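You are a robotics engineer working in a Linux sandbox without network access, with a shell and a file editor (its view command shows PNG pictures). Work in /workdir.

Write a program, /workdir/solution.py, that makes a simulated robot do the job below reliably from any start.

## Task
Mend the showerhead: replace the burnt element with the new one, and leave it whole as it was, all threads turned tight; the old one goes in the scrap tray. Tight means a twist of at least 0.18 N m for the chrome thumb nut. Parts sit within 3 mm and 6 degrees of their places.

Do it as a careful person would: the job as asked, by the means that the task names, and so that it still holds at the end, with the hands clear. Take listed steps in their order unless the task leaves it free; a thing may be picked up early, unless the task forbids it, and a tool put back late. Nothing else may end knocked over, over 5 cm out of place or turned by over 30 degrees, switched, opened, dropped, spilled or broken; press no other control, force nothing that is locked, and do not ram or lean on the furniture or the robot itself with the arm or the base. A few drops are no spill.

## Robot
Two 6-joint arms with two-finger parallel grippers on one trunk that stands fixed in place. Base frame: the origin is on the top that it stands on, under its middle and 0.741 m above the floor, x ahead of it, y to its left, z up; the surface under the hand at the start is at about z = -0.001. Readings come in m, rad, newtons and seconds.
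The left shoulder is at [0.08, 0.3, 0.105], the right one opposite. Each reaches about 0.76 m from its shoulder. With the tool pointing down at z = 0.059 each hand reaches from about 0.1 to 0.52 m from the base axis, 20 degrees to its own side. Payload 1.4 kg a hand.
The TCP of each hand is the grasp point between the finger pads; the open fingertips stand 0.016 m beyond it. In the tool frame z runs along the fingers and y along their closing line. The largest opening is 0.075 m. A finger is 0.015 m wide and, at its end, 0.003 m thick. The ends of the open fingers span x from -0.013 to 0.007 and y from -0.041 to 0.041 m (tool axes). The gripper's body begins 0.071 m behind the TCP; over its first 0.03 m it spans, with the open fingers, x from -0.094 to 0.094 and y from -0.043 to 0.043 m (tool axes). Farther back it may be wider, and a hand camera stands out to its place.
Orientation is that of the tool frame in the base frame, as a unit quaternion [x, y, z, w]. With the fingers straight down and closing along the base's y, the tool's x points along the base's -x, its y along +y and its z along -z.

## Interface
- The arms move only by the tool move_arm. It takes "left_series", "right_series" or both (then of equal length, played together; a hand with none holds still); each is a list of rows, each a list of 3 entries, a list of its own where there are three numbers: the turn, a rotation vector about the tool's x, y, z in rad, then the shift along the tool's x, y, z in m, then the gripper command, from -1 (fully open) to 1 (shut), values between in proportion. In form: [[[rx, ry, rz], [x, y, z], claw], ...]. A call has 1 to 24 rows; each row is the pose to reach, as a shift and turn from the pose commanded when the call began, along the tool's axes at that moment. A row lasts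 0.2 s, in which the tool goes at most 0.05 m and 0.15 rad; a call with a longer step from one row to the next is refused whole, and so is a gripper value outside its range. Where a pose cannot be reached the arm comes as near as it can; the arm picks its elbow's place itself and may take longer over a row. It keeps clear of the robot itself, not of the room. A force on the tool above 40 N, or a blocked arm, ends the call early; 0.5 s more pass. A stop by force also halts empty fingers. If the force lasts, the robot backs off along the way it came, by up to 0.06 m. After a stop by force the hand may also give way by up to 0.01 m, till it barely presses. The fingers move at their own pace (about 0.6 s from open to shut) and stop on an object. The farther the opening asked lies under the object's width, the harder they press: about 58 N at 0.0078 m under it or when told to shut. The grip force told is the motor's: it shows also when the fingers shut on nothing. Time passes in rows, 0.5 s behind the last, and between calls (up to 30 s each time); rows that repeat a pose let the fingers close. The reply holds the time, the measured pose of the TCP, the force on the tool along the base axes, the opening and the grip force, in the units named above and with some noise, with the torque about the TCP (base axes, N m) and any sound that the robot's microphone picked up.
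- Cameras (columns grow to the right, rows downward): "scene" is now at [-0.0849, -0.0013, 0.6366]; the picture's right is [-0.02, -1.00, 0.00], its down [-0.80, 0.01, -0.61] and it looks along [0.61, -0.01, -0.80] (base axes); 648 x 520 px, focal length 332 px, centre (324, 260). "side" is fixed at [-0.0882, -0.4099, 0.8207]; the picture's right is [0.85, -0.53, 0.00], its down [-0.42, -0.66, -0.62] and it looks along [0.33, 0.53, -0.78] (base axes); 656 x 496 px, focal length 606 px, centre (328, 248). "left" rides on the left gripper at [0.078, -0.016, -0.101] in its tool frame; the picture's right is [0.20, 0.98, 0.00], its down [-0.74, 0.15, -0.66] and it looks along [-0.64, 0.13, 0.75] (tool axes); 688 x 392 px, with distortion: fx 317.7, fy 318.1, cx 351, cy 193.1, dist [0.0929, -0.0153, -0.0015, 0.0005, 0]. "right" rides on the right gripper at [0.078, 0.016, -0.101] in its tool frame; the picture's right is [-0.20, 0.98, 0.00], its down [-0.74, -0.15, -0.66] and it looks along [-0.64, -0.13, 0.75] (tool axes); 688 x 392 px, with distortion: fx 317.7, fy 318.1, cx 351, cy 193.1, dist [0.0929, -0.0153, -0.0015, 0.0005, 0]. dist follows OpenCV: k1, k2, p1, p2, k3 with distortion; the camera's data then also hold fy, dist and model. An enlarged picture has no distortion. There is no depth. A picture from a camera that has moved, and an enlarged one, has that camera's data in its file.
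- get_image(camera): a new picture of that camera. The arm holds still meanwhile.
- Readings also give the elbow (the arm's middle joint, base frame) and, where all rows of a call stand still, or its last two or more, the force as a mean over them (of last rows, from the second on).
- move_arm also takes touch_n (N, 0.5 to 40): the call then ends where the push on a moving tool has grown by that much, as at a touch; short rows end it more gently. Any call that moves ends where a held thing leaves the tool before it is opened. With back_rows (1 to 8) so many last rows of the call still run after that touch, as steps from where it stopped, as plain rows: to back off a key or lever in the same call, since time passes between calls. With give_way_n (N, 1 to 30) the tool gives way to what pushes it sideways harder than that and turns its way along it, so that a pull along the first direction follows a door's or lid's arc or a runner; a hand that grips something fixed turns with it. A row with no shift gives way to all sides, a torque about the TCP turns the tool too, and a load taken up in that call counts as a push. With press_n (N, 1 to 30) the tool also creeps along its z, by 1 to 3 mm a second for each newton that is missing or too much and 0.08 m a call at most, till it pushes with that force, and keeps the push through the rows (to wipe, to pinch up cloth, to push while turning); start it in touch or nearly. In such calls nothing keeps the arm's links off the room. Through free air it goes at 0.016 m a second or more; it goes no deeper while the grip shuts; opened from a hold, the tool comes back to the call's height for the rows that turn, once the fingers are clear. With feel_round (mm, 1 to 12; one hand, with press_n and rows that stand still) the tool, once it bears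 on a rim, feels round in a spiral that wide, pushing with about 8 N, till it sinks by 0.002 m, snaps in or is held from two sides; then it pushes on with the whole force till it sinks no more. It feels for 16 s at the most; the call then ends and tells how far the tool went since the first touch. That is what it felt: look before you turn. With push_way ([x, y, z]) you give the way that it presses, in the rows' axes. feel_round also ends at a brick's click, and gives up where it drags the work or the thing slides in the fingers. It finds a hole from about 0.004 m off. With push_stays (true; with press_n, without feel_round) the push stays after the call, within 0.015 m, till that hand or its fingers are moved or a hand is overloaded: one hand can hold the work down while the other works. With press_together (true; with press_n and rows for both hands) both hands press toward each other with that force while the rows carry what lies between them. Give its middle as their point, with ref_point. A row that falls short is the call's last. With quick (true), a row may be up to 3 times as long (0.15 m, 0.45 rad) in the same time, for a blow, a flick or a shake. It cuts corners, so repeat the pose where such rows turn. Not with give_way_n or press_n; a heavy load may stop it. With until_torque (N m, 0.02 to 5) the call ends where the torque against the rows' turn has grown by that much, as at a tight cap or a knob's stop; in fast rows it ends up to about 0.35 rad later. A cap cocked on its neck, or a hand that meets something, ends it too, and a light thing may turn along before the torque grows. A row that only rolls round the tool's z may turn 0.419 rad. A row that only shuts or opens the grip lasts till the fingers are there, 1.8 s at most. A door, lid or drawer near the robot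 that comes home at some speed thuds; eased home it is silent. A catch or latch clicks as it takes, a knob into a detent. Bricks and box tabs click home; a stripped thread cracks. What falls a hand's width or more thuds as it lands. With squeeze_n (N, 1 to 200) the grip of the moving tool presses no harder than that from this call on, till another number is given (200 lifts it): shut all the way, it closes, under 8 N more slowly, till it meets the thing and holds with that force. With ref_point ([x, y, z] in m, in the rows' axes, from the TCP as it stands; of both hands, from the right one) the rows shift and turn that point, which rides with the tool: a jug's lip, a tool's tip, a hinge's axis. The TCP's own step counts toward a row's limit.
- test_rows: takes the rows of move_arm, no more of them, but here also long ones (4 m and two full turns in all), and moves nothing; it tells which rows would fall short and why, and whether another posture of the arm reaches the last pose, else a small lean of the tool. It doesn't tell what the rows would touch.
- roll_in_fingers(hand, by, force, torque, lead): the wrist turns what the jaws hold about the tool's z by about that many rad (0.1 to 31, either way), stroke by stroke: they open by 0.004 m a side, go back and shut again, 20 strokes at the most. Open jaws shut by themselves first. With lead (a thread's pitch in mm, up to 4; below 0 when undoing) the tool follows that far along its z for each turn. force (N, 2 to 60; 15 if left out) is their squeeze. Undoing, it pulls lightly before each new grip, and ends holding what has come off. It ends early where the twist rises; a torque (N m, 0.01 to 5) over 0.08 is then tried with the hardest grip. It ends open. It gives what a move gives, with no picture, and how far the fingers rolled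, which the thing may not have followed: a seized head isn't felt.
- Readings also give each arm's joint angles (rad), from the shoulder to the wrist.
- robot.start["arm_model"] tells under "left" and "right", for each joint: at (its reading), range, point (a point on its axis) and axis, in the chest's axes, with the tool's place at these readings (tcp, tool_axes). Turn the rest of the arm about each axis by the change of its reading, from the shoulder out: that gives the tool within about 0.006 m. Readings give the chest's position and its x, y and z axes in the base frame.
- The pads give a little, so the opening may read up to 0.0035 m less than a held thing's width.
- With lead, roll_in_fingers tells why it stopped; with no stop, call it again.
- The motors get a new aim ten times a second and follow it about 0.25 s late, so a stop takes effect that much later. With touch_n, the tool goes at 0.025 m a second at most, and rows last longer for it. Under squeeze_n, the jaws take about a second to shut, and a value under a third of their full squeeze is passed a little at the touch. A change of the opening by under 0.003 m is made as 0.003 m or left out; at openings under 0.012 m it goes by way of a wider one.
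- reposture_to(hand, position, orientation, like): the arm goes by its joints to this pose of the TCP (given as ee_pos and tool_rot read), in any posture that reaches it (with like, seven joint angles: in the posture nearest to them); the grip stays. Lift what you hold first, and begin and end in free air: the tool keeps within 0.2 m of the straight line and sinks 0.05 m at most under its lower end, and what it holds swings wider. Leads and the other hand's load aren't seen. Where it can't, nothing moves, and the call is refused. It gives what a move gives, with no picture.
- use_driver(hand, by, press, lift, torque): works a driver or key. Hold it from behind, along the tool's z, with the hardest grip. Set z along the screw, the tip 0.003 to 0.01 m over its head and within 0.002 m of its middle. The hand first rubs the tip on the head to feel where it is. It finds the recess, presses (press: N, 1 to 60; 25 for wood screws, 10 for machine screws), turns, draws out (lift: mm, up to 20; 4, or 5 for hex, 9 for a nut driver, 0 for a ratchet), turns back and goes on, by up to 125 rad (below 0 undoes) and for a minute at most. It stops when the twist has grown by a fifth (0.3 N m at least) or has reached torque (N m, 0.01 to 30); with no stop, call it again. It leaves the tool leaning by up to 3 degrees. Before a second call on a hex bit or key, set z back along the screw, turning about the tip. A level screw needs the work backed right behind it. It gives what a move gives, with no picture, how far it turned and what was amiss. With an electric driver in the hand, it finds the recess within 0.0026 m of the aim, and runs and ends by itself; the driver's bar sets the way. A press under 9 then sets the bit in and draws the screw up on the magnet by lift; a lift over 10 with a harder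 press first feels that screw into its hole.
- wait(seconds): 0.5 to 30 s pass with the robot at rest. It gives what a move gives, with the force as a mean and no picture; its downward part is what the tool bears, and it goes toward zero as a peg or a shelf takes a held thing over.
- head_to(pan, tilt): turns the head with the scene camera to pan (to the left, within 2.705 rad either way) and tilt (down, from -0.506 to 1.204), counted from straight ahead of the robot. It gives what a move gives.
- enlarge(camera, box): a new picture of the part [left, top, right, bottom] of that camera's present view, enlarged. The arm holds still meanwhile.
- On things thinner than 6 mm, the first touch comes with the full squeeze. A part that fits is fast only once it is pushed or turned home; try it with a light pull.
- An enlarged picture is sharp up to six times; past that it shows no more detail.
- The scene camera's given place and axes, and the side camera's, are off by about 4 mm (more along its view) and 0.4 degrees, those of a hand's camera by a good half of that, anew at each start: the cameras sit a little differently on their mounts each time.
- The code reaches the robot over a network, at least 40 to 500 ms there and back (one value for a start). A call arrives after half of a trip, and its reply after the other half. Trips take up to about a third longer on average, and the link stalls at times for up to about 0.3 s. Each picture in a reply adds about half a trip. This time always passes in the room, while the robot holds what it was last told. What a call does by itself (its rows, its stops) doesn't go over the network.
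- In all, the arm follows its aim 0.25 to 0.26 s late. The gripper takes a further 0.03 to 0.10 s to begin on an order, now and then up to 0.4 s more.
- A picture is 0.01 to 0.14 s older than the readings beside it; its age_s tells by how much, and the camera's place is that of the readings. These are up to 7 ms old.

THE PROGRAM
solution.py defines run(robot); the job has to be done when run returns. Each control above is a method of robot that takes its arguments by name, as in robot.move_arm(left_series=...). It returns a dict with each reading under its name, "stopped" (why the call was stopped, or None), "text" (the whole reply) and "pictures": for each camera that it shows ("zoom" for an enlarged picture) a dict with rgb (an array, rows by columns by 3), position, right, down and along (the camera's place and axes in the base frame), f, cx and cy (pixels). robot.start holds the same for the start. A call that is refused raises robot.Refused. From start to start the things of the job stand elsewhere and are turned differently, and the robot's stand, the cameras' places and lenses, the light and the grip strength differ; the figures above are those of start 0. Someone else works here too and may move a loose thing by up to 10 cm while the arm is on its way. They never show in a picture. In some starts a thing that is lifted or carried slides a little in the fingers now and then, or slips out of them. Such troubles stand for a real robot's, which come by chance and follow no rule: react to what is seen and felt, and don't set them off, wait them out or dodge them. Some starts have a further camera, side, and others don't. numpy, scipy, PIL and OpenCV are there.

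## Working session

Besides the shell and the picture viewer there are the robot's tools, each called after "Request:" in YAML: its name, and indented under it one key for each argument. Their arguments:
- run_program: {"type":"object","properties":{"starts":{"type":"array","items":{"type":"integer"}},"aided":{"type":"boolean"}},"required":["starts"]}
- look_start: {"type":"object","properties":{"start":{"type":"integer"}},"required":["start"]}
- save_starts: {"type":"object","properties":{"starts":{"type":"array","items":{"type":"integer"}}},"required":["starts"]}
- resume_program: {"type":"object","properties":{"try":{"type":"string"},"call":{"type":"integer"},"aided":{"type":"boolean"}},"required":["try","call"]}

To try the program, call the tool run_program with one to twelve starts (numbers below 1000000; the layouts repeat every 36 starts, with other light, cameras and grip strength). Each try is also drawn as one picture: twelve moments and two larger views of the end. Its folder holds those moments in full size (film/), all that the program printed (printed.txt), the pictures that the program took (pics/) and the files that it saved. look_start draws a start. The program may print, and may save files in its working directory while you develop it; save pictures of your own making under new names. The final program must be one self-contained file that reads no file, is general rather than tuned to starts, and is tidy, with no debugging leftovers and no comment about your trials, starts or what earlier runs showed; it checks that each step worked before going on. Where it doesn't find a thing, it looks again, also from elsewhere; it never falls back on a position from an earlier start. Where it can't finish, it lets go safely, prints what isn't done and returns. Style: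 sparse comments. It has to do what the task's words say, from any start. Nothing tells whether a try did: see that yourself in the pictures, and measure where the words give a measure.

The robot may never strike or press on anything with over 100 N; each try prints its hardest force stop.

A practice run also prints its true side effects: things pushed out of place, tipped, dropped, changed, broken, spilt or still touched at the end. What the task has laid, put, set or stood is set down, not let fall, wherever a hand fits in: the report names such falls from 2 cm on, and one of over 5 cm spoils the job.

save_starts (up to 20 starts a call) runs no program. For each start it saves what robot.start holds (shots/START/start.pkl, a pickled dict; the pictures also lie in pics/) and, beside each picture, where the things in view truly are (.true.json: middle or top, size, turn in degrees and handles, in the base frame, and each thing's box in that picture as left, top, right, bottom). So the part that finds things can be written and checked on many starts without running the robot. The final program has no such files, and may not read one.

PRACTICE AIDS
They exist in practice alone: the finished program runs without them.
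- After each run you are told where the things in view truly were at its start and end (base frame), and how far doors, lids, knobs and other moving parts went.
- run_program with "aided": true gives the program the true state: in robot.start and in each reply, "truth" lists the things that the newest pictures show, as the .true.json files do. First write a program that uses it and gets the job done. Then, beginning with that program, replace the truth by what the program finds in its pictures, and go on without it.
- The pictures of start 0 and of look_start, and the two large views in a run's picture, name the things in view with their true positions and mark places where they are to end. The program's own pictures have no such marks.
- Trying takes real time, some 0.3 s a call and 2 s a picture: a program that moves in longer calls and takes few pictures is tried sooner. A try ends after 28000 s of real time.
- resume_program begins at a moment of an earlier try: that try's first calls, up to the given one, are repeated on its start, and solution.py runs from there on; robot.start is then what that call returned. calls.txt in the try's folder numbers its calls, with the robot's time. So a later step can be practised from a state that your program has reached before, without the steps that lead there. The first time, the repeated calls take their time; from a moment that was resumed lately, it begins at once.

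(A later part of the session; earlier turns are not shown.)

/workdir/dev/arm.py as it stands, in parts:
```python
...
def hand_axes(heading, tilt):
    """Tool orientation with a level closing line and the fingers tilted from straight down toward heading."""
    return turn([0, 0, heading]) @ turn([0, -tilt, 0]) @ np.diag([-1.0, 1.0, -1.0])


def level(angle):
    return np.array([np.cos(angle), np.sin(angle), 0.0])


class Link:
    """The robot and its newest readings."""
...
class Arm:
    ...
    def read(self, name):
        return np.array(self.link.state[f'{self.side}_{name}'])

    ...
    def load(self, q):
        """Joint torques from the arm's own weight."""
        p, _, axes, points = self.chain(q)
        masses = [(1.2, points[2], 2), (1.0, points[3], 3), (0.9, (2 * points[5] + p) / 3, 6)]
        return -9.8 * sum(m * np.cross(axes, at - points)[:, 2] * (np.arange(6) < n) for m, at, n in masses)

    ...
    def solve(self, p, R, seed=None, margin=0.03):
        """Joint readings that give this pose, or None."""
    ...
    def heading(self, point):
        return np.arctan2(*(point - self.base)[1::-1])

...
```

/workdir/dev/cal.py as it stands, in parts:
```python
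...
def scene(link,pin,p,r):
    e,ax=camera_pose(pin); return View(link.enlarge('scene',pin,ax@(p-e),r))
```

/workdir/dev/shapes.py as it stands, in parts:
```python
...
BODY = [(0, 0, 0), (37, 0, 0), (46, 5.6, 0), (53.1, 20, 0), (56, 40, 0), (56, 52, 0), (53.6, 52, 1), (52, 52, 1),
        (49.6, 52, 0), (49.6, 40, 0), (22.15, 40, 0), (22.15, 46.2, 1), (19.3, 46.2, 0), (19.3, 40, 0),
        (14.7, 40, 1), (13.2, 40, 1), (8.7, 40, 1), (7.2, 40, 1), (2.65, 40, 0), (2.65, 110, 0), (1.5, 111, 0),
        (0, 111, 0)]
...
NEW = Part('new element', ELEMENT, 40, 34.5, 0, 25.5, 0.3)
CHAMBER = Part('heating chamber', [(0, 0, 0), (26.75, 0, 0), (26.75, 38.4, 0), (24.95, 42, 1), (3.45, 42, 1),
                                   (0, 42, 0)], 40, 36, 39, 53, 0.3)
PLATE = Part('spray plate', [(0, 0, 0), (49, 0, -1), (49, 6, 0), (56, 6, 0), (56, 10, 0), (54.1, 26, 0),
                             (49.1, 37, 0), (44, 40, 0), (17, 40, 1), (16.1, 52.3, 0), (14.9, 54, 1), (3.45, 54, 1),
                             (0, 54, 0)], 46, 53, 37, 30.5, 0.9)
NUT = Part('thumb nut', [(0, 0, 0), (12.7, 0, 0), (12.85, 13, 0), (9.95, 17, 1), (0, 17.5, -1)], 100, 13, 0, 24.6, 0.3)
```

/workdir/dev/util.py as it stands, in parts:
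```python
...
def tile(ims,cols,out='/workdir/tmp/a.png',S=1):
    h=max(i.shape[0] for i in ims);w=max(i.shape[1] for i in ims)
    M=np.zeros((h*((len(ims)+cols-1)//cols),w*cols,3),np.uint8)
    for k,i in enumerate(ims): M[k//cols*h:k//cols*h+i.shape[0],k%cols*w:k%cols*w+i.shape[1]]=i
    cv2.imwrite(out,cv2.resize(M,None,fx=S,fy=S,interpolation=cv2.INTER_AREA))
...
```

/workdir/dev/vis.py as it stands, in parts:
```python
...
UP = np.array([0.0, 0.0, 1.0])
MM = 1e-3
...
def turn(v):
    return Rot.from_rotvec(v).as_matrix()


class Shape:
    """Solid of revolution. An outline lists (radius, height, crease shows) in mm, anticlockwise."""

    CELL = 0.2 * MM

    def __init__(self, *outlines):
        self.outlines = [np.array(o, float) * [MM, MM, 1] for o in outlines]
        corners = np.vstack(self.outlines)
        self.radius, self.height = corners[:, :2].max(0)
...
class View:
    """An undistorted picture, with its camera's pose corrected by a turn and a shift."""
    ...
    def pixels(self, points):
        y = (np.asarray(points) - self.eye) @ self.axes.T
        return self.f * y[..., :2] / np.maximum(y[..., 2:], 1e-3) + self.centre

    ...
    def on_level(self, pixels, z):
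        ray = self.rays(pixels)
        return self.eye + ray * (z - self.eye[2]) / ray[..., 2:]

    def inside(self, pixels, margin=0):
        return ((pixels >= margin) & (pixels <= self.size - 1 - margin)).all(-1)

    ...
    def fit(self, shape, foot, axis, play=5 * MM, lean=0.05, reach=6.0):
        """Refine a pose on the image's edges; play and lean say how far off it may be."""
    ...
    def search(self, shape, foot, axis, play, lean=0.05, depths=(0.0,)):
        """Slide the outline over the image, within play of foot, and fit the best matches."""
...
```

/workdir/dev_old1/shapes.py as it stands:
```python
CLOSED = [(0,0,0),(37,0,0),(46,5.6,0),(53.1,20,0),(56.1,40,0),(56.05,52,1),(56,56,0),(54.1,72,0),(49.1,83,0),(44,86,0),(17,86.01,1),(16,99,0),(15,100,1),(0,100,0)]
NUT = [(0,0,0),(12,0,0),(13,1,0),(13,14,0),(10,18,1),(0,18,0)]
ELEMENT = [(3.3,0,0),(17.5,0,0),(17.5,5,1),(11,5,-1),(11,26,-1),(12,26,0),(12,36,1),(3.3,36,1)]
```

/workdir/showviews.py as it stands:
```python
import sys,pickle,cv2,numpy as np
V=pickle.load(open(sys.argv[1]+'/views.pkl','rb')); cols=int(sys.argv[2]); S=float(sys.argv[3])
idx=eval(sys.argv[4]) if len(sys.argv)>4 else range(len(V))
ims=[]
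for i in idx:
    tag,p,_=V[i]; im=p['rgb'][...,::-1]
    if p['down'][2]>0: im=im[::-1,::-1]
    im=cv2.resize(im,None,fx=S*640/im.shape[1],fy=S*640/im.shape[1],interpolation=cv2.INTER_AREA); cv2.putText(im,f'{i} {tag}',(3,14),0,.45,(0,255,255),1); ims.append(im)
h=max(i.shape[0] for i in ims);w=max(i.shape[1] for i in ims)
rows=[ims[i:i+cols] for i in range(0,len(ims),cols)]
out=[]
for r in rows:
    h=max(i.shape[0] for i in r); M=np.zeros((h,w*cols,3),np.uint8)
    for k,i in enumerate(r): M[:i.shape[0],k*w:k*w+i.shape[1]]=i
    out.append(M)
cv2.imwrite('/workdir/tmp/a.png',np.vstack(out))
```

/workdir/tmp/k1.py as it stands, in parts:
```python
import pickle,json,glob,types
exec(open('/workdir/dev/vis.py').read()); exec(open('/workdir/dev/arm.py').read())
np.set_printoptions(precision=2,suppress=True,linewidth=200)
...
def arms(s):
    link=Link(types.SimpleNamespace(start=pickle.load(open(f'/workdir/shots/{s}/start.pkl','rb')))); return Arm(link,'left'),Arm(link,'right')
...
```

```bash
cd /workdir; for d in runs/026*; do grep -v '^#' $d/dbg.txt | head -3 | cut -c1-80 | sed 's/\(0\.[0-9][0-9]\)[0-9]*/\1/' | tr '\n' ' '; echo; done; tail -1 runs/026_start0/dbg.txt | cut -c1-900
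```

```text
mount 0.70 [ 1.1478 -2.1714 -2.7334] mount 0.64 [-0.2068 -0.1071 -1.609 ] 40.2 40.2 [-0.01, 0.92] ['scene', 'right', 'left', 'side'] 
mount 0.70 [-3.3219 -1.967   2.124 ] mount 0.62 [-3.7728 -2.2385 -0.3532] 41.2 37.1 [-0.16, 0.956] ['scene', 'right', 'left', 'side'] 
mount 0.70 [-1.5783 -0.6991  0.4743] mount 0.70 [-1.1561 -1.0298 -0.5237] 44.0 41.3 [0.06, 1.012] ['scene', 'right', 'left', 'side'] 
mount 0.78 [-0.4097 -1.1963  0.9268] mount 0.68 [ 1.342  -0.276  -3.6136] 40.5 42.3 [-0.29, 0.813] ['scene', 'right', 'left', 'side'] 
mount 0.72 [ 0.5443 -2.5373 -0.007 ] mount 0.69 [-0.1476 -3.005  -0.2305] 35.3 39.4 [0.00, 0.906] ['scene', 'right', 'left', 'side'] 
mount 0.74 [-1.6909 -4.3307  1.563 ] mount 0.70 [1.2268 0.1958 2.2397] 41.8 37.8 [0.14, 1.119] ['scene', 'right', 'left', 'side'] 
mount 0.76 [ 2.2744 -1.1482 -3.3383] mount 0.75 [-0.4295 -2.3081  1.146 ] 39.0 44.8 [0.20, 1.201] ['scene', 'right', 'left', 'side'] 
mount 0.76 [-3.4453 -4.6029  1.3334] mount 0.79 [ 1.5367 -0.2218 -2.0317] 44.3 44.9 [-0.20, 1.07] ['scene', 'right', 'left', 'side'] 
mount 0.79 [ 1.3544 -0.3416 -2.8491] mount 0.70 [ 3.0945  0.3561 -4.5435] 41.2 37.3 [-0.38, 1.073] ['scene', 'right', 'left', 'side'] 
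mount 0.73 [ 1.7854 -2.8042 -4.3004] mount 0.74 [ 1.7033 -1.1753 -4.438 ] 37.7 39.5 [-0.24, 1.094] ['scene', 'right', 'left', 'side'] 
mount 0.77 [-1.196  -1.5095  0.9847] mount 0.69 [-4.4468 -0.5952  2.4427] 41.5 40.9 [-0.00, 1.056] ['scene', 'right', 'left', 'side'] 
mount 0.74 [ 1.5502  1.2579 -2.1583] mount 0.55 [ 0.7767 -0.7755 -3.0779] 40.2 40.8 [-0.05, 0.958] ['scene', 'right', 'left', 'side'] 
{'stopped': None, 'text': "left hand would fall short: row 2 (row 2: the arm would meet the robot's body; short by 0.129 m and 0.0 rad; no clear posture reaches the last pose from here)", 'left hand would fall short': "row 2 (row 2: the arm would meet the robot's body; short by 0.129 m and 0.0 rad; no clear posture reaches the last pose from here)", 'truth': [{'name': 'shower head body', 'centre': [0.362, 0.005, 0.055], 'size': [0.168, 0.112, 0.111], 'yaw': -84.0, 'tilt': 0, 'foot_top_z': [-0.001, 0.11]}, {'name': 'pale blue spray plate', 'centre': [0.359, 0.033, 0.072], 'size': [0.112, 0.112, 0.054], 'yaw': -84.0, 'tilt': 0, 'foot_top_z': [0.045, 0.099]}, {'name': 'new element', 'centre': [0.283, 0.291, 0.021], 'size': [0.037, 0.035, 0.036], 'yaw': -150.0, 'tilt': 0, 'foot_top_z': [0.003, 0.039]}, {'name': 'chrome thumb nut', 'centre': [0.359, 0.033, 0.108], 'size': [0.026, 0.026, 0.018
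```

```bash
cd /workdir; cat > tmp/s1.py <<'EOF'
exec(open('/workdir/dev/util.py').read())
np.set_printoptions(precision=2,suppress=True,linewidth=200)
RUNS=[f'runs/026_start{s}' for s in (0,1,2,3,4,5,7,8,9,10,11,12)]
def data(r): return pickle.load(open(r+'/views.pkl','rb'))
if __name__=='__main__':
  ims=[]
  for r in RUNS:
    v=View(data(r)[0][1]); X,Y=np.mgrid[.65:-.05:-.003,.75:-.5:-.003]
    px=v.pixels(np.dstack([X,Y,0*X])).astype(np.float32); ims.append(cv2.remap(v.rgb[...,::-1].copy(),px,None,1))
  tile(ims,3)
EOF
python tmp/s1.py
```

```text
(no output)
```

View /workdir/tmp/a.png

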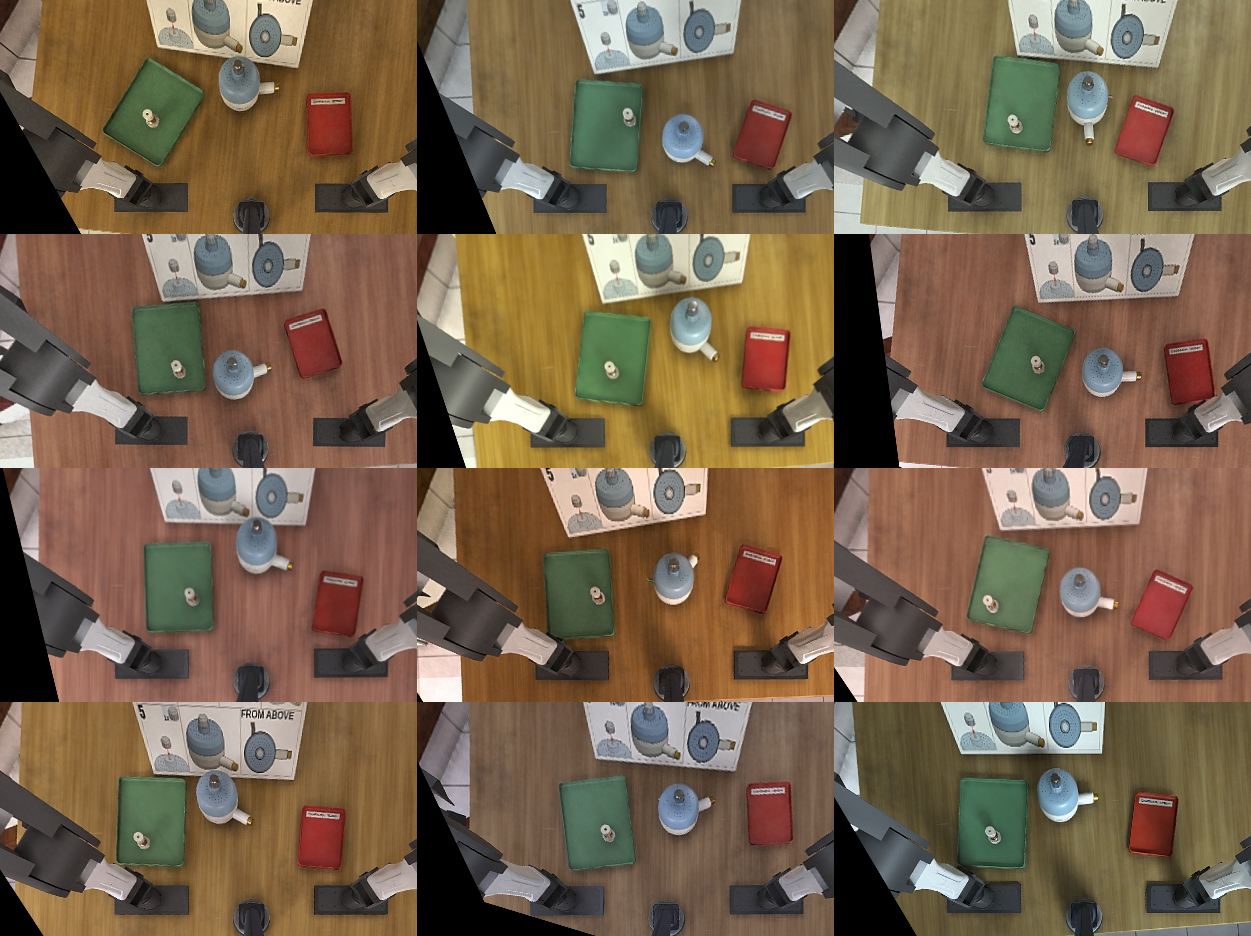

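```bash
cd /workdir && cat > dev/scene.py <<'EOF'


class Plan:
    """The table from above, made from one view."""

    CELL = 3 * MM

    def __init__(self, view, z):
        x, y = np.mgrid[0.03:0.62:self.CELL, -0.58:0.68:self.CELL]
        self.points = np.dstack([x, y, np.full_like(x, z)])
        pixels = view.pixels(self.points)
        self.seen = view.inside(pixels)
        rgb = cv2.remap(view.rgb, pixels.astype(np.float32), None, cv2.INTER_LINEAR)
        hue = -np.diff(np.log(cv2.GaussianBlur(rgb.astype(np.float32), (0, 0), 0.8) + 12))
        self.table = np.median(hue[self.seen], 0)
        self.hue = (hue - self.table) * self.seen[..., None]

    @staticmethod
    def beyond(offsets, size, yaw):
        """Distance outside a rectangle, negative inside."""
        return (abs(offsets[..., :2] @ turn(yaw * UP)[:2, :2]) - np.divide(size, 2)).max(-1)

    def tray(self, size, redder):
        """Middle and yaw of the rectangle that is redder (1) or greener (-1) than all its four sides, or None."""
        tint = (redder * self.hue[..., 0]).clip(-0.05, 0.5)
        n = int((np.hypot(*size) / 2 + 0.03) / self.CELL)
        offsets = np.dstack(np.mgrid[-n:n + 1, -n:n + 1]) * self.CELL
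        found = []
        for yaw in np.radians(np.arange(-90, 90, 2)):
            out = self.beyond(offsets, size, yaw)
            inner, outer = abs(out + 0.01) < 0.01, abs(out - 0.01) < 0.01
            contrast = cv2.filter2D(tint, -1, inner / inner.sum() - outer / outer.sum())
            found.append((contrast.max(), self.points.reshape(-1, 3)[contrast.argmax()], yaw))
        contrast, middle, yaw = max(found, key=lambda f: f[0])
        fill = np.median(tint[self.beyond(self.points - middle, size, yaw) < 0])
        self.dbg = contrast, fill
        return (middle, yaw) if contrast > max(0.07, 0.55 * fill) else None

    def room(self, trays):
        """For each cell, how far the bare, flat surface reaches round it, and that surface's point."""
        bare = np.linalg.norm(self.hue, axis=2) < 0.06 + 0.2 * np.linalg.norm(self.table)
        points = self.points.copy()
        for middle, yaw, size in trays:
            out = self.beyond(points - middle, size, yaw)
            floor = out < -10 * MM
            colour = np.median(self.hue[floor], 0)
            same = np.linalg.norm(self.hue - colour, axis=2) < 0.06 + 0.2 * np.linalg.norm(colour + self.table)
            bare = bare & (out > 3 * MM) | floor & same
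            points[floor] += TRAY_FLOOR * UP
        bare = cv2.medianBlur(np.pad(bare & self.seen, 3).astype(np.uint8), 3)
        return cv2.distanceTransform(bare, cv2.DIST_L2, 5)[3:-3, 3:-3] * self.CELL, points


def pipe_yaw(view, foot):
    """Direction of the pale pipe on the body, and how well its outline fits."""
    angles = np.radians(np.arange(-180, 180, 3))
    blue = np.log(cv2.GaussianBlur(view.rgb[..., 2].astype(np.float32), (0, 0), 2) + 20)

    def strip(angle, side):
        line = foot + PIPE_HEIGHT * UP + np.outer(np.arange(70, 96, 3) * MM, level(angle)) + side * level(angle + np.pi / 2)
        return cv2.remap(blue, view.pixels(line[None]).astype(np.float32), None, cv2.INTER_LINEAR,
                         borderMode=cv2.BORDER_REPLICATE)

    pale = np.array([np.mean(strip(a, 0) - np.maximum(strip(a, 0.02), strip(a, -0.02))) for a in angles])
    peaks = np.flatnonzero((pale >= np.roll(pale, 1)) & (pale >= np.roll(pale, -1)))
    found = []
    for i in peaks[np.argsort(-pale[peaks])[:3]]:
        start, axis, score = view.fit(PIPE, foot + PIPE_HEIGHT * UP + 0.07 * level(angles[i]), level(angles[i]), 3 * MM, 0.04, 10)
        middle = view.on_level(view.pixels(start + 0.02 * axis), foot[2] + PIPE_HEIGHT) - foot
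        found.append((np.arctan2(middle[1], middle[0]), score + 0.5 * min(pale[i], 0.4)))
    view.dbg = found, pale.max()
    return max(found, key=lambda f: f[1])
EOF
cat >> dev/shapes.py <<'EOF'
PIPE = Shape([(0, 0, -1), (13.5, 0, -1), (13.5, 0.1, 0), (13.5, 29, 0), (10.5, 29, 1), (10.5, 42, 0), (0, 42, 0)])
PIPE_HEIGHT, PIPE_END, STUD_TIP = 25 * MM, 112 * MM, 111 * MM
PARTS_TRAY, SCRAP_TRAY, TRAY_FLOOR = (0.26, 0.2), (0.18, 0.13), 4 * MM
EOF
python - <<'EOF'
s=open('dev/arm.py').read()
lv='''def level(angle):
    return np.array([np.cos(angle), np.sin(angle), 0.0])


'''
s=s.replace(lv,''); open('dev/arm.py','w').write(s)
s=open('dev/vis.py').read()
s=s.replace('class Shape:',lv+'class Shape:'); open('dev/vis.py','w').write(s)
EOF
cat > tmp/s2.py <<'EOF'
__name__='x'; exec(open('/workdir/tmp/s1.py').read()); exec(open('/workdir/dev/scene.py').read())
import time
ims=[]; H=Shape(BODY,PLATE.seated,NUT.seated)
for r in RUNS:
    D=data(r); T=D[-1][2]; foot=np.array(T['chrome thumb nut']['centre'])-.109*UP
    t0=time.time(); P=Plan(View(D[0][1]),foot[2]); out=r[14:]; trays=[]
    for size,sg,n in((PARTS_TRAY,-1,'shower parts tray'),(SCRAP_TRAY,1,'scrap tray')):
        m,y=P.tray(size,sg); trays.append((m,y,size)); out+=f" | {((m-T[n]['centre'])[:2]*1000).round()} {np.degrees(y)-90-T[n]['yaw']:.0f} {np.array(P.dbg)}"
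    room,pts=P.room(trays)
    v=View(D[1][1]); f,a,sc=v.search(H,foot,UP,.02,.01,np.arange(-2,3)*.01); y,s=pipe_yaw(v,f)
    print(out,((f-foot)*1000).round(),round(sc,2),'yaw',round(np.degrees(y)-T['shower head body']['yaw'],1),np.array(v.dbg[0])[:,1],round(v.dbg[1],2),round(time.time()-t0,1))
    px=View(D[0][1]).pixels(P.points).astype(np.float32); im=cv2.remap(D[0][1]['rgb'][...,::-1].copy(),px,None,1); im[room==0]//=3; im[room>.07]=255; ims.append(im[::-1,::-1])
tile(ims,3)
EOF
python tmp/s2.py
```

```text
0 | [8. 3.] 0 [0.39 0.5 ] | [11. -9.] -2 [0.36 0.5 ] [-2. -3.  5.] 0.75 yaw 0.1 [0.86 0.1  0.11] 1.29 1.1
1 | [ 4. -2.] 0 [0.4  0.49] | [  6. -10.] 0 [0.36 0.5 ] [-3. -6.  1.] 0.75 yaw 0.1 [0.84 0.07 0.05] 1.02 1.1
2 | [11.  3.] 0 [0.31 0.39] | [13. -5.] -1 [0.36 0.5 ] [ 2. -0.  3.] 0.76 yaw -0.4 [0.79 0.82 0.03] 0.79 1.1
3 | [6. 0.] -1 [0.4 0.5] | [ 8. -3.] 0 [0.35 0.49] [ 2. -1. -4.] 0.75 yaw 0.1 [0.77 0.09 0.09] 0.96 1.0
4 | [5. 4.] 1 [0.4 0.5] | [11. -6.] 2 [0.34 0.5 ] [-4.  1.  7.] 0.77 yaw 0.4 [0.81 0.05 0.07] 1.11 1.1
5 | [ 3. 10.] 0 [0.41 0.5 ] | [5. 3.] 0 [0.38 0.5 ] [-3.  6. -1.] 0.78 yaw -0.4 [0.75 0.09 0.07] 0.95 1.1
7 | [15.  3.] -1 [0.4 0.5] | [19. -7.] 1 [0.35 0.5 ] [ 8. -1.  4.] 0.72 yaw 1.4 [0.87 0.1  0.05] 1.03 1.2
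8 | [ 8. -7.] 1 [0.39 0.5 ] | [ 13. -16.] 1 [0.35 0.5 ] [  2. -11.   1.] 0.79 yaw 0.7 [0.72 0.17 0.08] 0.54 1.1
9 | [ 4. -4.] 1 [0.42 0.5 ] | [ 8. -9.] 0 [0.36 0.5 ] [ 1. -5. -3.] 0.76 yaw 0.8 [0.76 0.05 0.04] 0.99 1.2
10 | [6. 2.] 0 [0.37 0.48] | [ 8. -7.] 1 [0.36 0.5 ] [-1. -3.  2.] 0.75 yaw 1.1 [0.75 0.08 0.06] 1.26 1.1
11 | [4. 7.] -1 [0.37 0.46] | [11. -2.] -2 [0.35 0.5 ] [-1.  4.  3.] 0.77 yaw 0.3 [0.75 0.09 0.07] 0.95 1.1
12 | [11.  8.] 3 [0.38 0.5 ] | [15. -1.] -1 [0.36 0.5 ] [4. 2. 4.] 0.81 yaw 0.0 [0.78 0.06 0.11] 1.24 1.1
```

View /workdir/tmp/a.png

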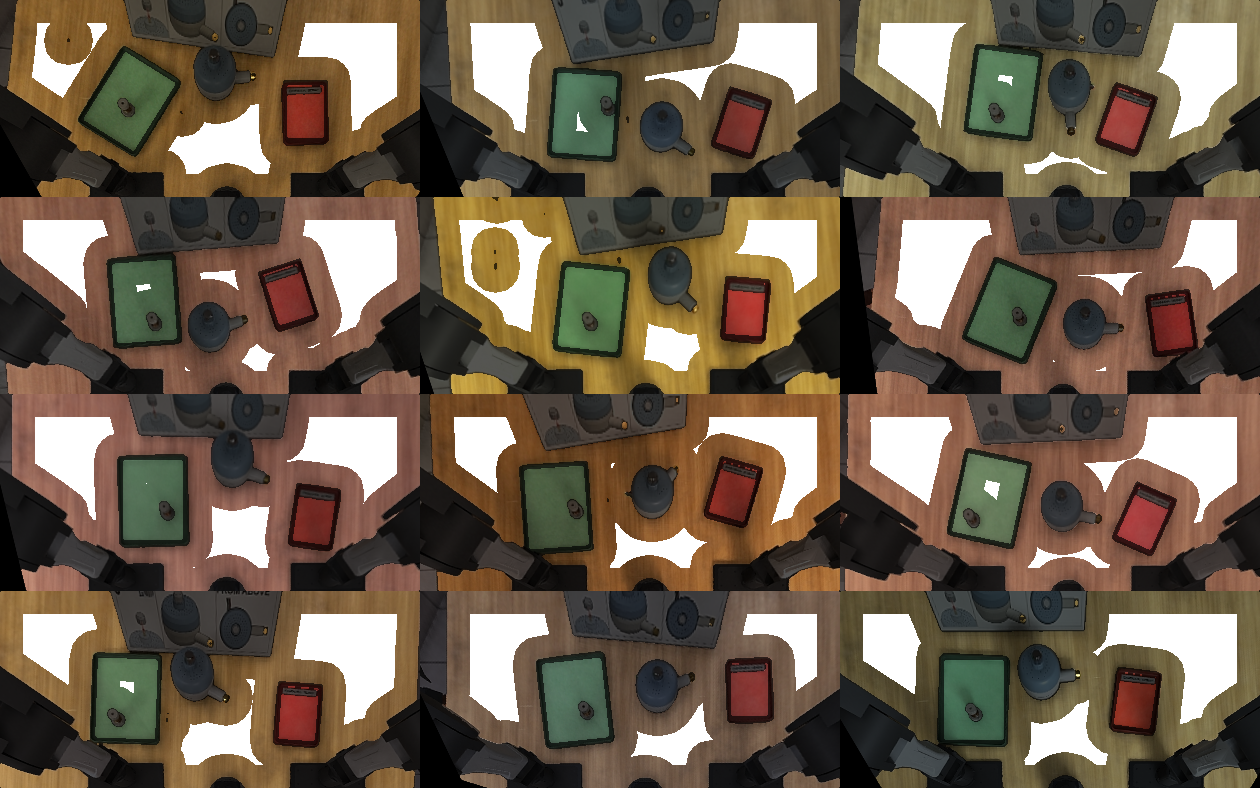

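```bash
cd /workdir && cat > tmp/s3.py <<'EOF'
__name__='x'; exec(open('/workdir/tmp/s1.py').read()); exec(open('/workdir/dev/scene.py').read())
import time
H=Shape(BODY,PLATE.seated,NUT.seated)
for r in RUNS:
    D=data(r); T=D[-1][2]; foot=np.array(T['chrome thumb nut']['centre'])-.109*UP; el=np.array(T['new element']['centre'])-.018*UP
    out=r[14:]; t0=time.time()
    for sh,n,true in((H,3,foot),(NEW.shape,2,el),(NUT.shape,2,el+1),(CHAMBER.shape,2,el+1)):
        good,bad=[],[]
        for tag,p,_ in D[2:]:
            if len(tag)!=n: continue
            v=View(p); z=0 if sh is H else foot[2]+.002
            f,a,sc=v.search(sh,np.r_[tag[:2],z],UP,.08,.01,[-.03,0,.03])
            f=v.on_level(v.pixels(f),z); f,a,sc=v.search(sh,f,UP,.01,.01)
            (good if np.linalg.norm(f-true)<.025 else bad).append((sc,*f[:2]))
        out+=f" | {np.array(sorted(g[0] for g in good))[-2:]} {np.array(max(bad))}"
    print(out,round(time.time()-t0))
EOF
python tmp/s3.py
```

```text
0 | [0.75 0.75] [0.23 0.54 0.1 ] | [0.72 0.73] [ 0.3   0.51 -0.04] | [] [ 0.56  0.53 -0.04] | [] [0.23 0.5  0.23] 12
1 | [0.74] [0.24 0.5  0.06] | [0.26 0.66] [ 0.3   0.26 -0.05] | [] [ 0.49  0.54 -0.09] | [] [0.21 0.42 0.16] 11
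2 | [0.74] [0.25 0.53 0.03] | [0.7  0.72] [ 0.25  0.51 -0.12] | [] [ 0.54  0.53 -0.13] | [] [0.22 0.48 0.16] 11
3 | [0.74] [0.24 0.49 0.1 ] | [0.67 0.68] [0.28 0.25 0.05] | [] [ 0.52  0.54 -0.05] | [] [0.22 0.45 0.22] 11
4 | [0.77 0.77] [0.23 0.51 0.04] | [0.64 0.69] [ 0.28  0.41 -0.07] | [] [ 0.48  0.57 -0.12] | [] [ 0.19  0.53 -0.11] 12
5 | [0.76 0.77] [ 0.28  0.5  -0.03] | [0.69 0.72] [ 0.3   0.26 -0.06] | [] [ 0.49  0.53 -0.18] | [] [ 0.2   0.5  -0.17] 11
7 | [0.71 0.73] [0.24 0.55 0.09] | [0.63 0.64] [ 0.27  0.54 -0.06] | [] [ 0.56  0.56 -0.06] | [] [0.2  0.49 0.21] 12
8 | [0.76 0.78] [0.25 0.51 0.14] | [0.73 0.73] [ 0.31  0.35 -0.02] | [] [ 0.55  0.57 -0.01] | [] [0.2  0.55 0.01] 12
9 | [0.75 0.76] [0.23 0.49 0.09] | [0.6  0.64] [ 0.28  0.53 -0.06] | [] [ 0.56  0.55 -0.06] | [] [0.23 0.47 0.21] 11
10 | [0.74 0.74] [0.23 0.49 0.12] | [0.67 0.68] [ 0.31  0.47 -0.03] | [] [ 0.54  0.5  -0.03] | [] [0.2  0.43 0.24] 12
11 | [0.2  0.76] [0.25 0.52 0.05] | [0.6  0.63] [ 0.31  0.5  -0.1 ] | [] [ 0.58  0.53 -0.11] | [] [ 0.22  0.51 -0.09] 11
12 | [0.77 0.79] [0.24 0.55 0.2 ] | [0.76 0.78] [0.34 0.4  0.08] | [] [0.56 0.57 0.06] | [] [0.2  0.49 0.32] 12
```

```bash
cd /workdir; cat > tmp/k2.py <<'EOF'
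__name__='x'; exec(open('/workdir/tmp/k1.py').read())
L,R=arms(6); print(L.limits.T)
def gp(p,a,t): M=hand_axes(a,np.radians(t)); return p-.007*M[:,2],M
def marg(arm,p,a,t):
    seed=arm.solve(arm.base+.33*level(arm.heading(p))+.12*UP,hand_axes(arm.heading(p),.5))
    q=arm.solve(*gp(p,a,t),seed,-1)
    return -1 if q is None else min((q-arm.limits[:,0]).min(),(arm.limits[:,1]-q).min())
for t in (10,20,30):
  for off in (0,40,80):
    print(t,off,[max([z for z in range(20,300,10) if marg(L,L.base+[r,0,z/1000],np.radians(off),t)>.08],default=0) for r in np.arange(.16,.53,.04)])
def cam(arm,p,a,t): P,M=gp(p,a,t); return (P+M@arm.eye)*[1,1,0]
print(np.arange(-150,-59,10))
for x in (.19,.23,.28,.33,.38):
    out=''
    for y in (.15,.09,.03,-.03,-.09):
        c=np.array([x,y,-.005]); out+='  '
        for yaw in np.radians(np.arange(-150,-59,10)):
            h=c+.08*level(yaw)+.026*UP; k=cam(R,h,yaw+np.pi,45); a=yaw+np.pi/2; ch='#'
            if min(marg(L,c+z*UP,a,20) for z in (.074,.18))<.08: ch='l'
            if np.linalg.norm(cam(L,c,a,20)-L.base)<.1: ch='c'
            if min(marg(R,h,yaw+np.pi,45),marg(R,h+.02*level(yaw)+.08*UP,yaw+np.pi,45))<.08: ch='r'
            if np.linalg.norm(k-R.base)<.125: ch='b'
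            if np.linalg.norm(k)<.13: ch='p'
            out+=ch
    print(x,out)
EOF
python tmp/k2.py
```

```text
[[-2.58 -1.54  0.03 -1.54  0.03 -2.06]
 [ 3.02  2.06  3.05  1.54  3.11  2.06]]
10 0 [170, 180, 190, 190, 180, 170, 150, 120, 70, 0]
10 40 [160, 170, 180, 180, 170, 160, 140, 110, 60, 0]
10 80 [130, 140, 150, 150, 150, 140, 120, 90, 50, 0]
20 0 [200, 220, 230, 230, 230, 220, 210, 180, 150, 90]
20 40 [180, 190, 210, 210, 210, 200, 180, 160, 130, 70]
20 80 [120, 140, 150, 150, 150, 140, 120, 100, 60, 0]
30 0 [240, 260, 270, 280, 280, 270, 260, 240, 220, 170]
30 40 [190, 220, 230, 240, 240, 240, 230, 210, 180, 140]
30 80 [110, 130, 140, 150, 150, 140, 130, 100, 70, 0]
[-150 -140 -130 -120 -110 -100  -90  -80  -70  -60]
0.19   ppppp###ll  pppp###lll  ppp####lll  p#bbbbllll  #bbbbbbllr
0.23   pppp#####l  ppp#####ll  pp######ll  p#bbb#llll  bbbbbblllr
0.28   pp########  pp#######l  p#######ll  ######llll  bbbblllllr
0.33   ##########  #########l  ########ll  #####llllr  llllllllrr
0.38   #########r  #########r  #######llr  lllllllllr  llllllllrr
```

```bash
cd /workdir && ls runs/025_start6/film | tr '\n' ' '; python showviews.py runs/020_start6 2 1.0 "[0,1]"
```

```text
00_705s.png 01_744s.png 02_824s.png 03_868s.png 04_915s.png 05_1018s.png 06_1073s.png 07_1193s.png 08_1261s.png 09_1332s.png 10_1481s.png 11_1545s.png 
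```

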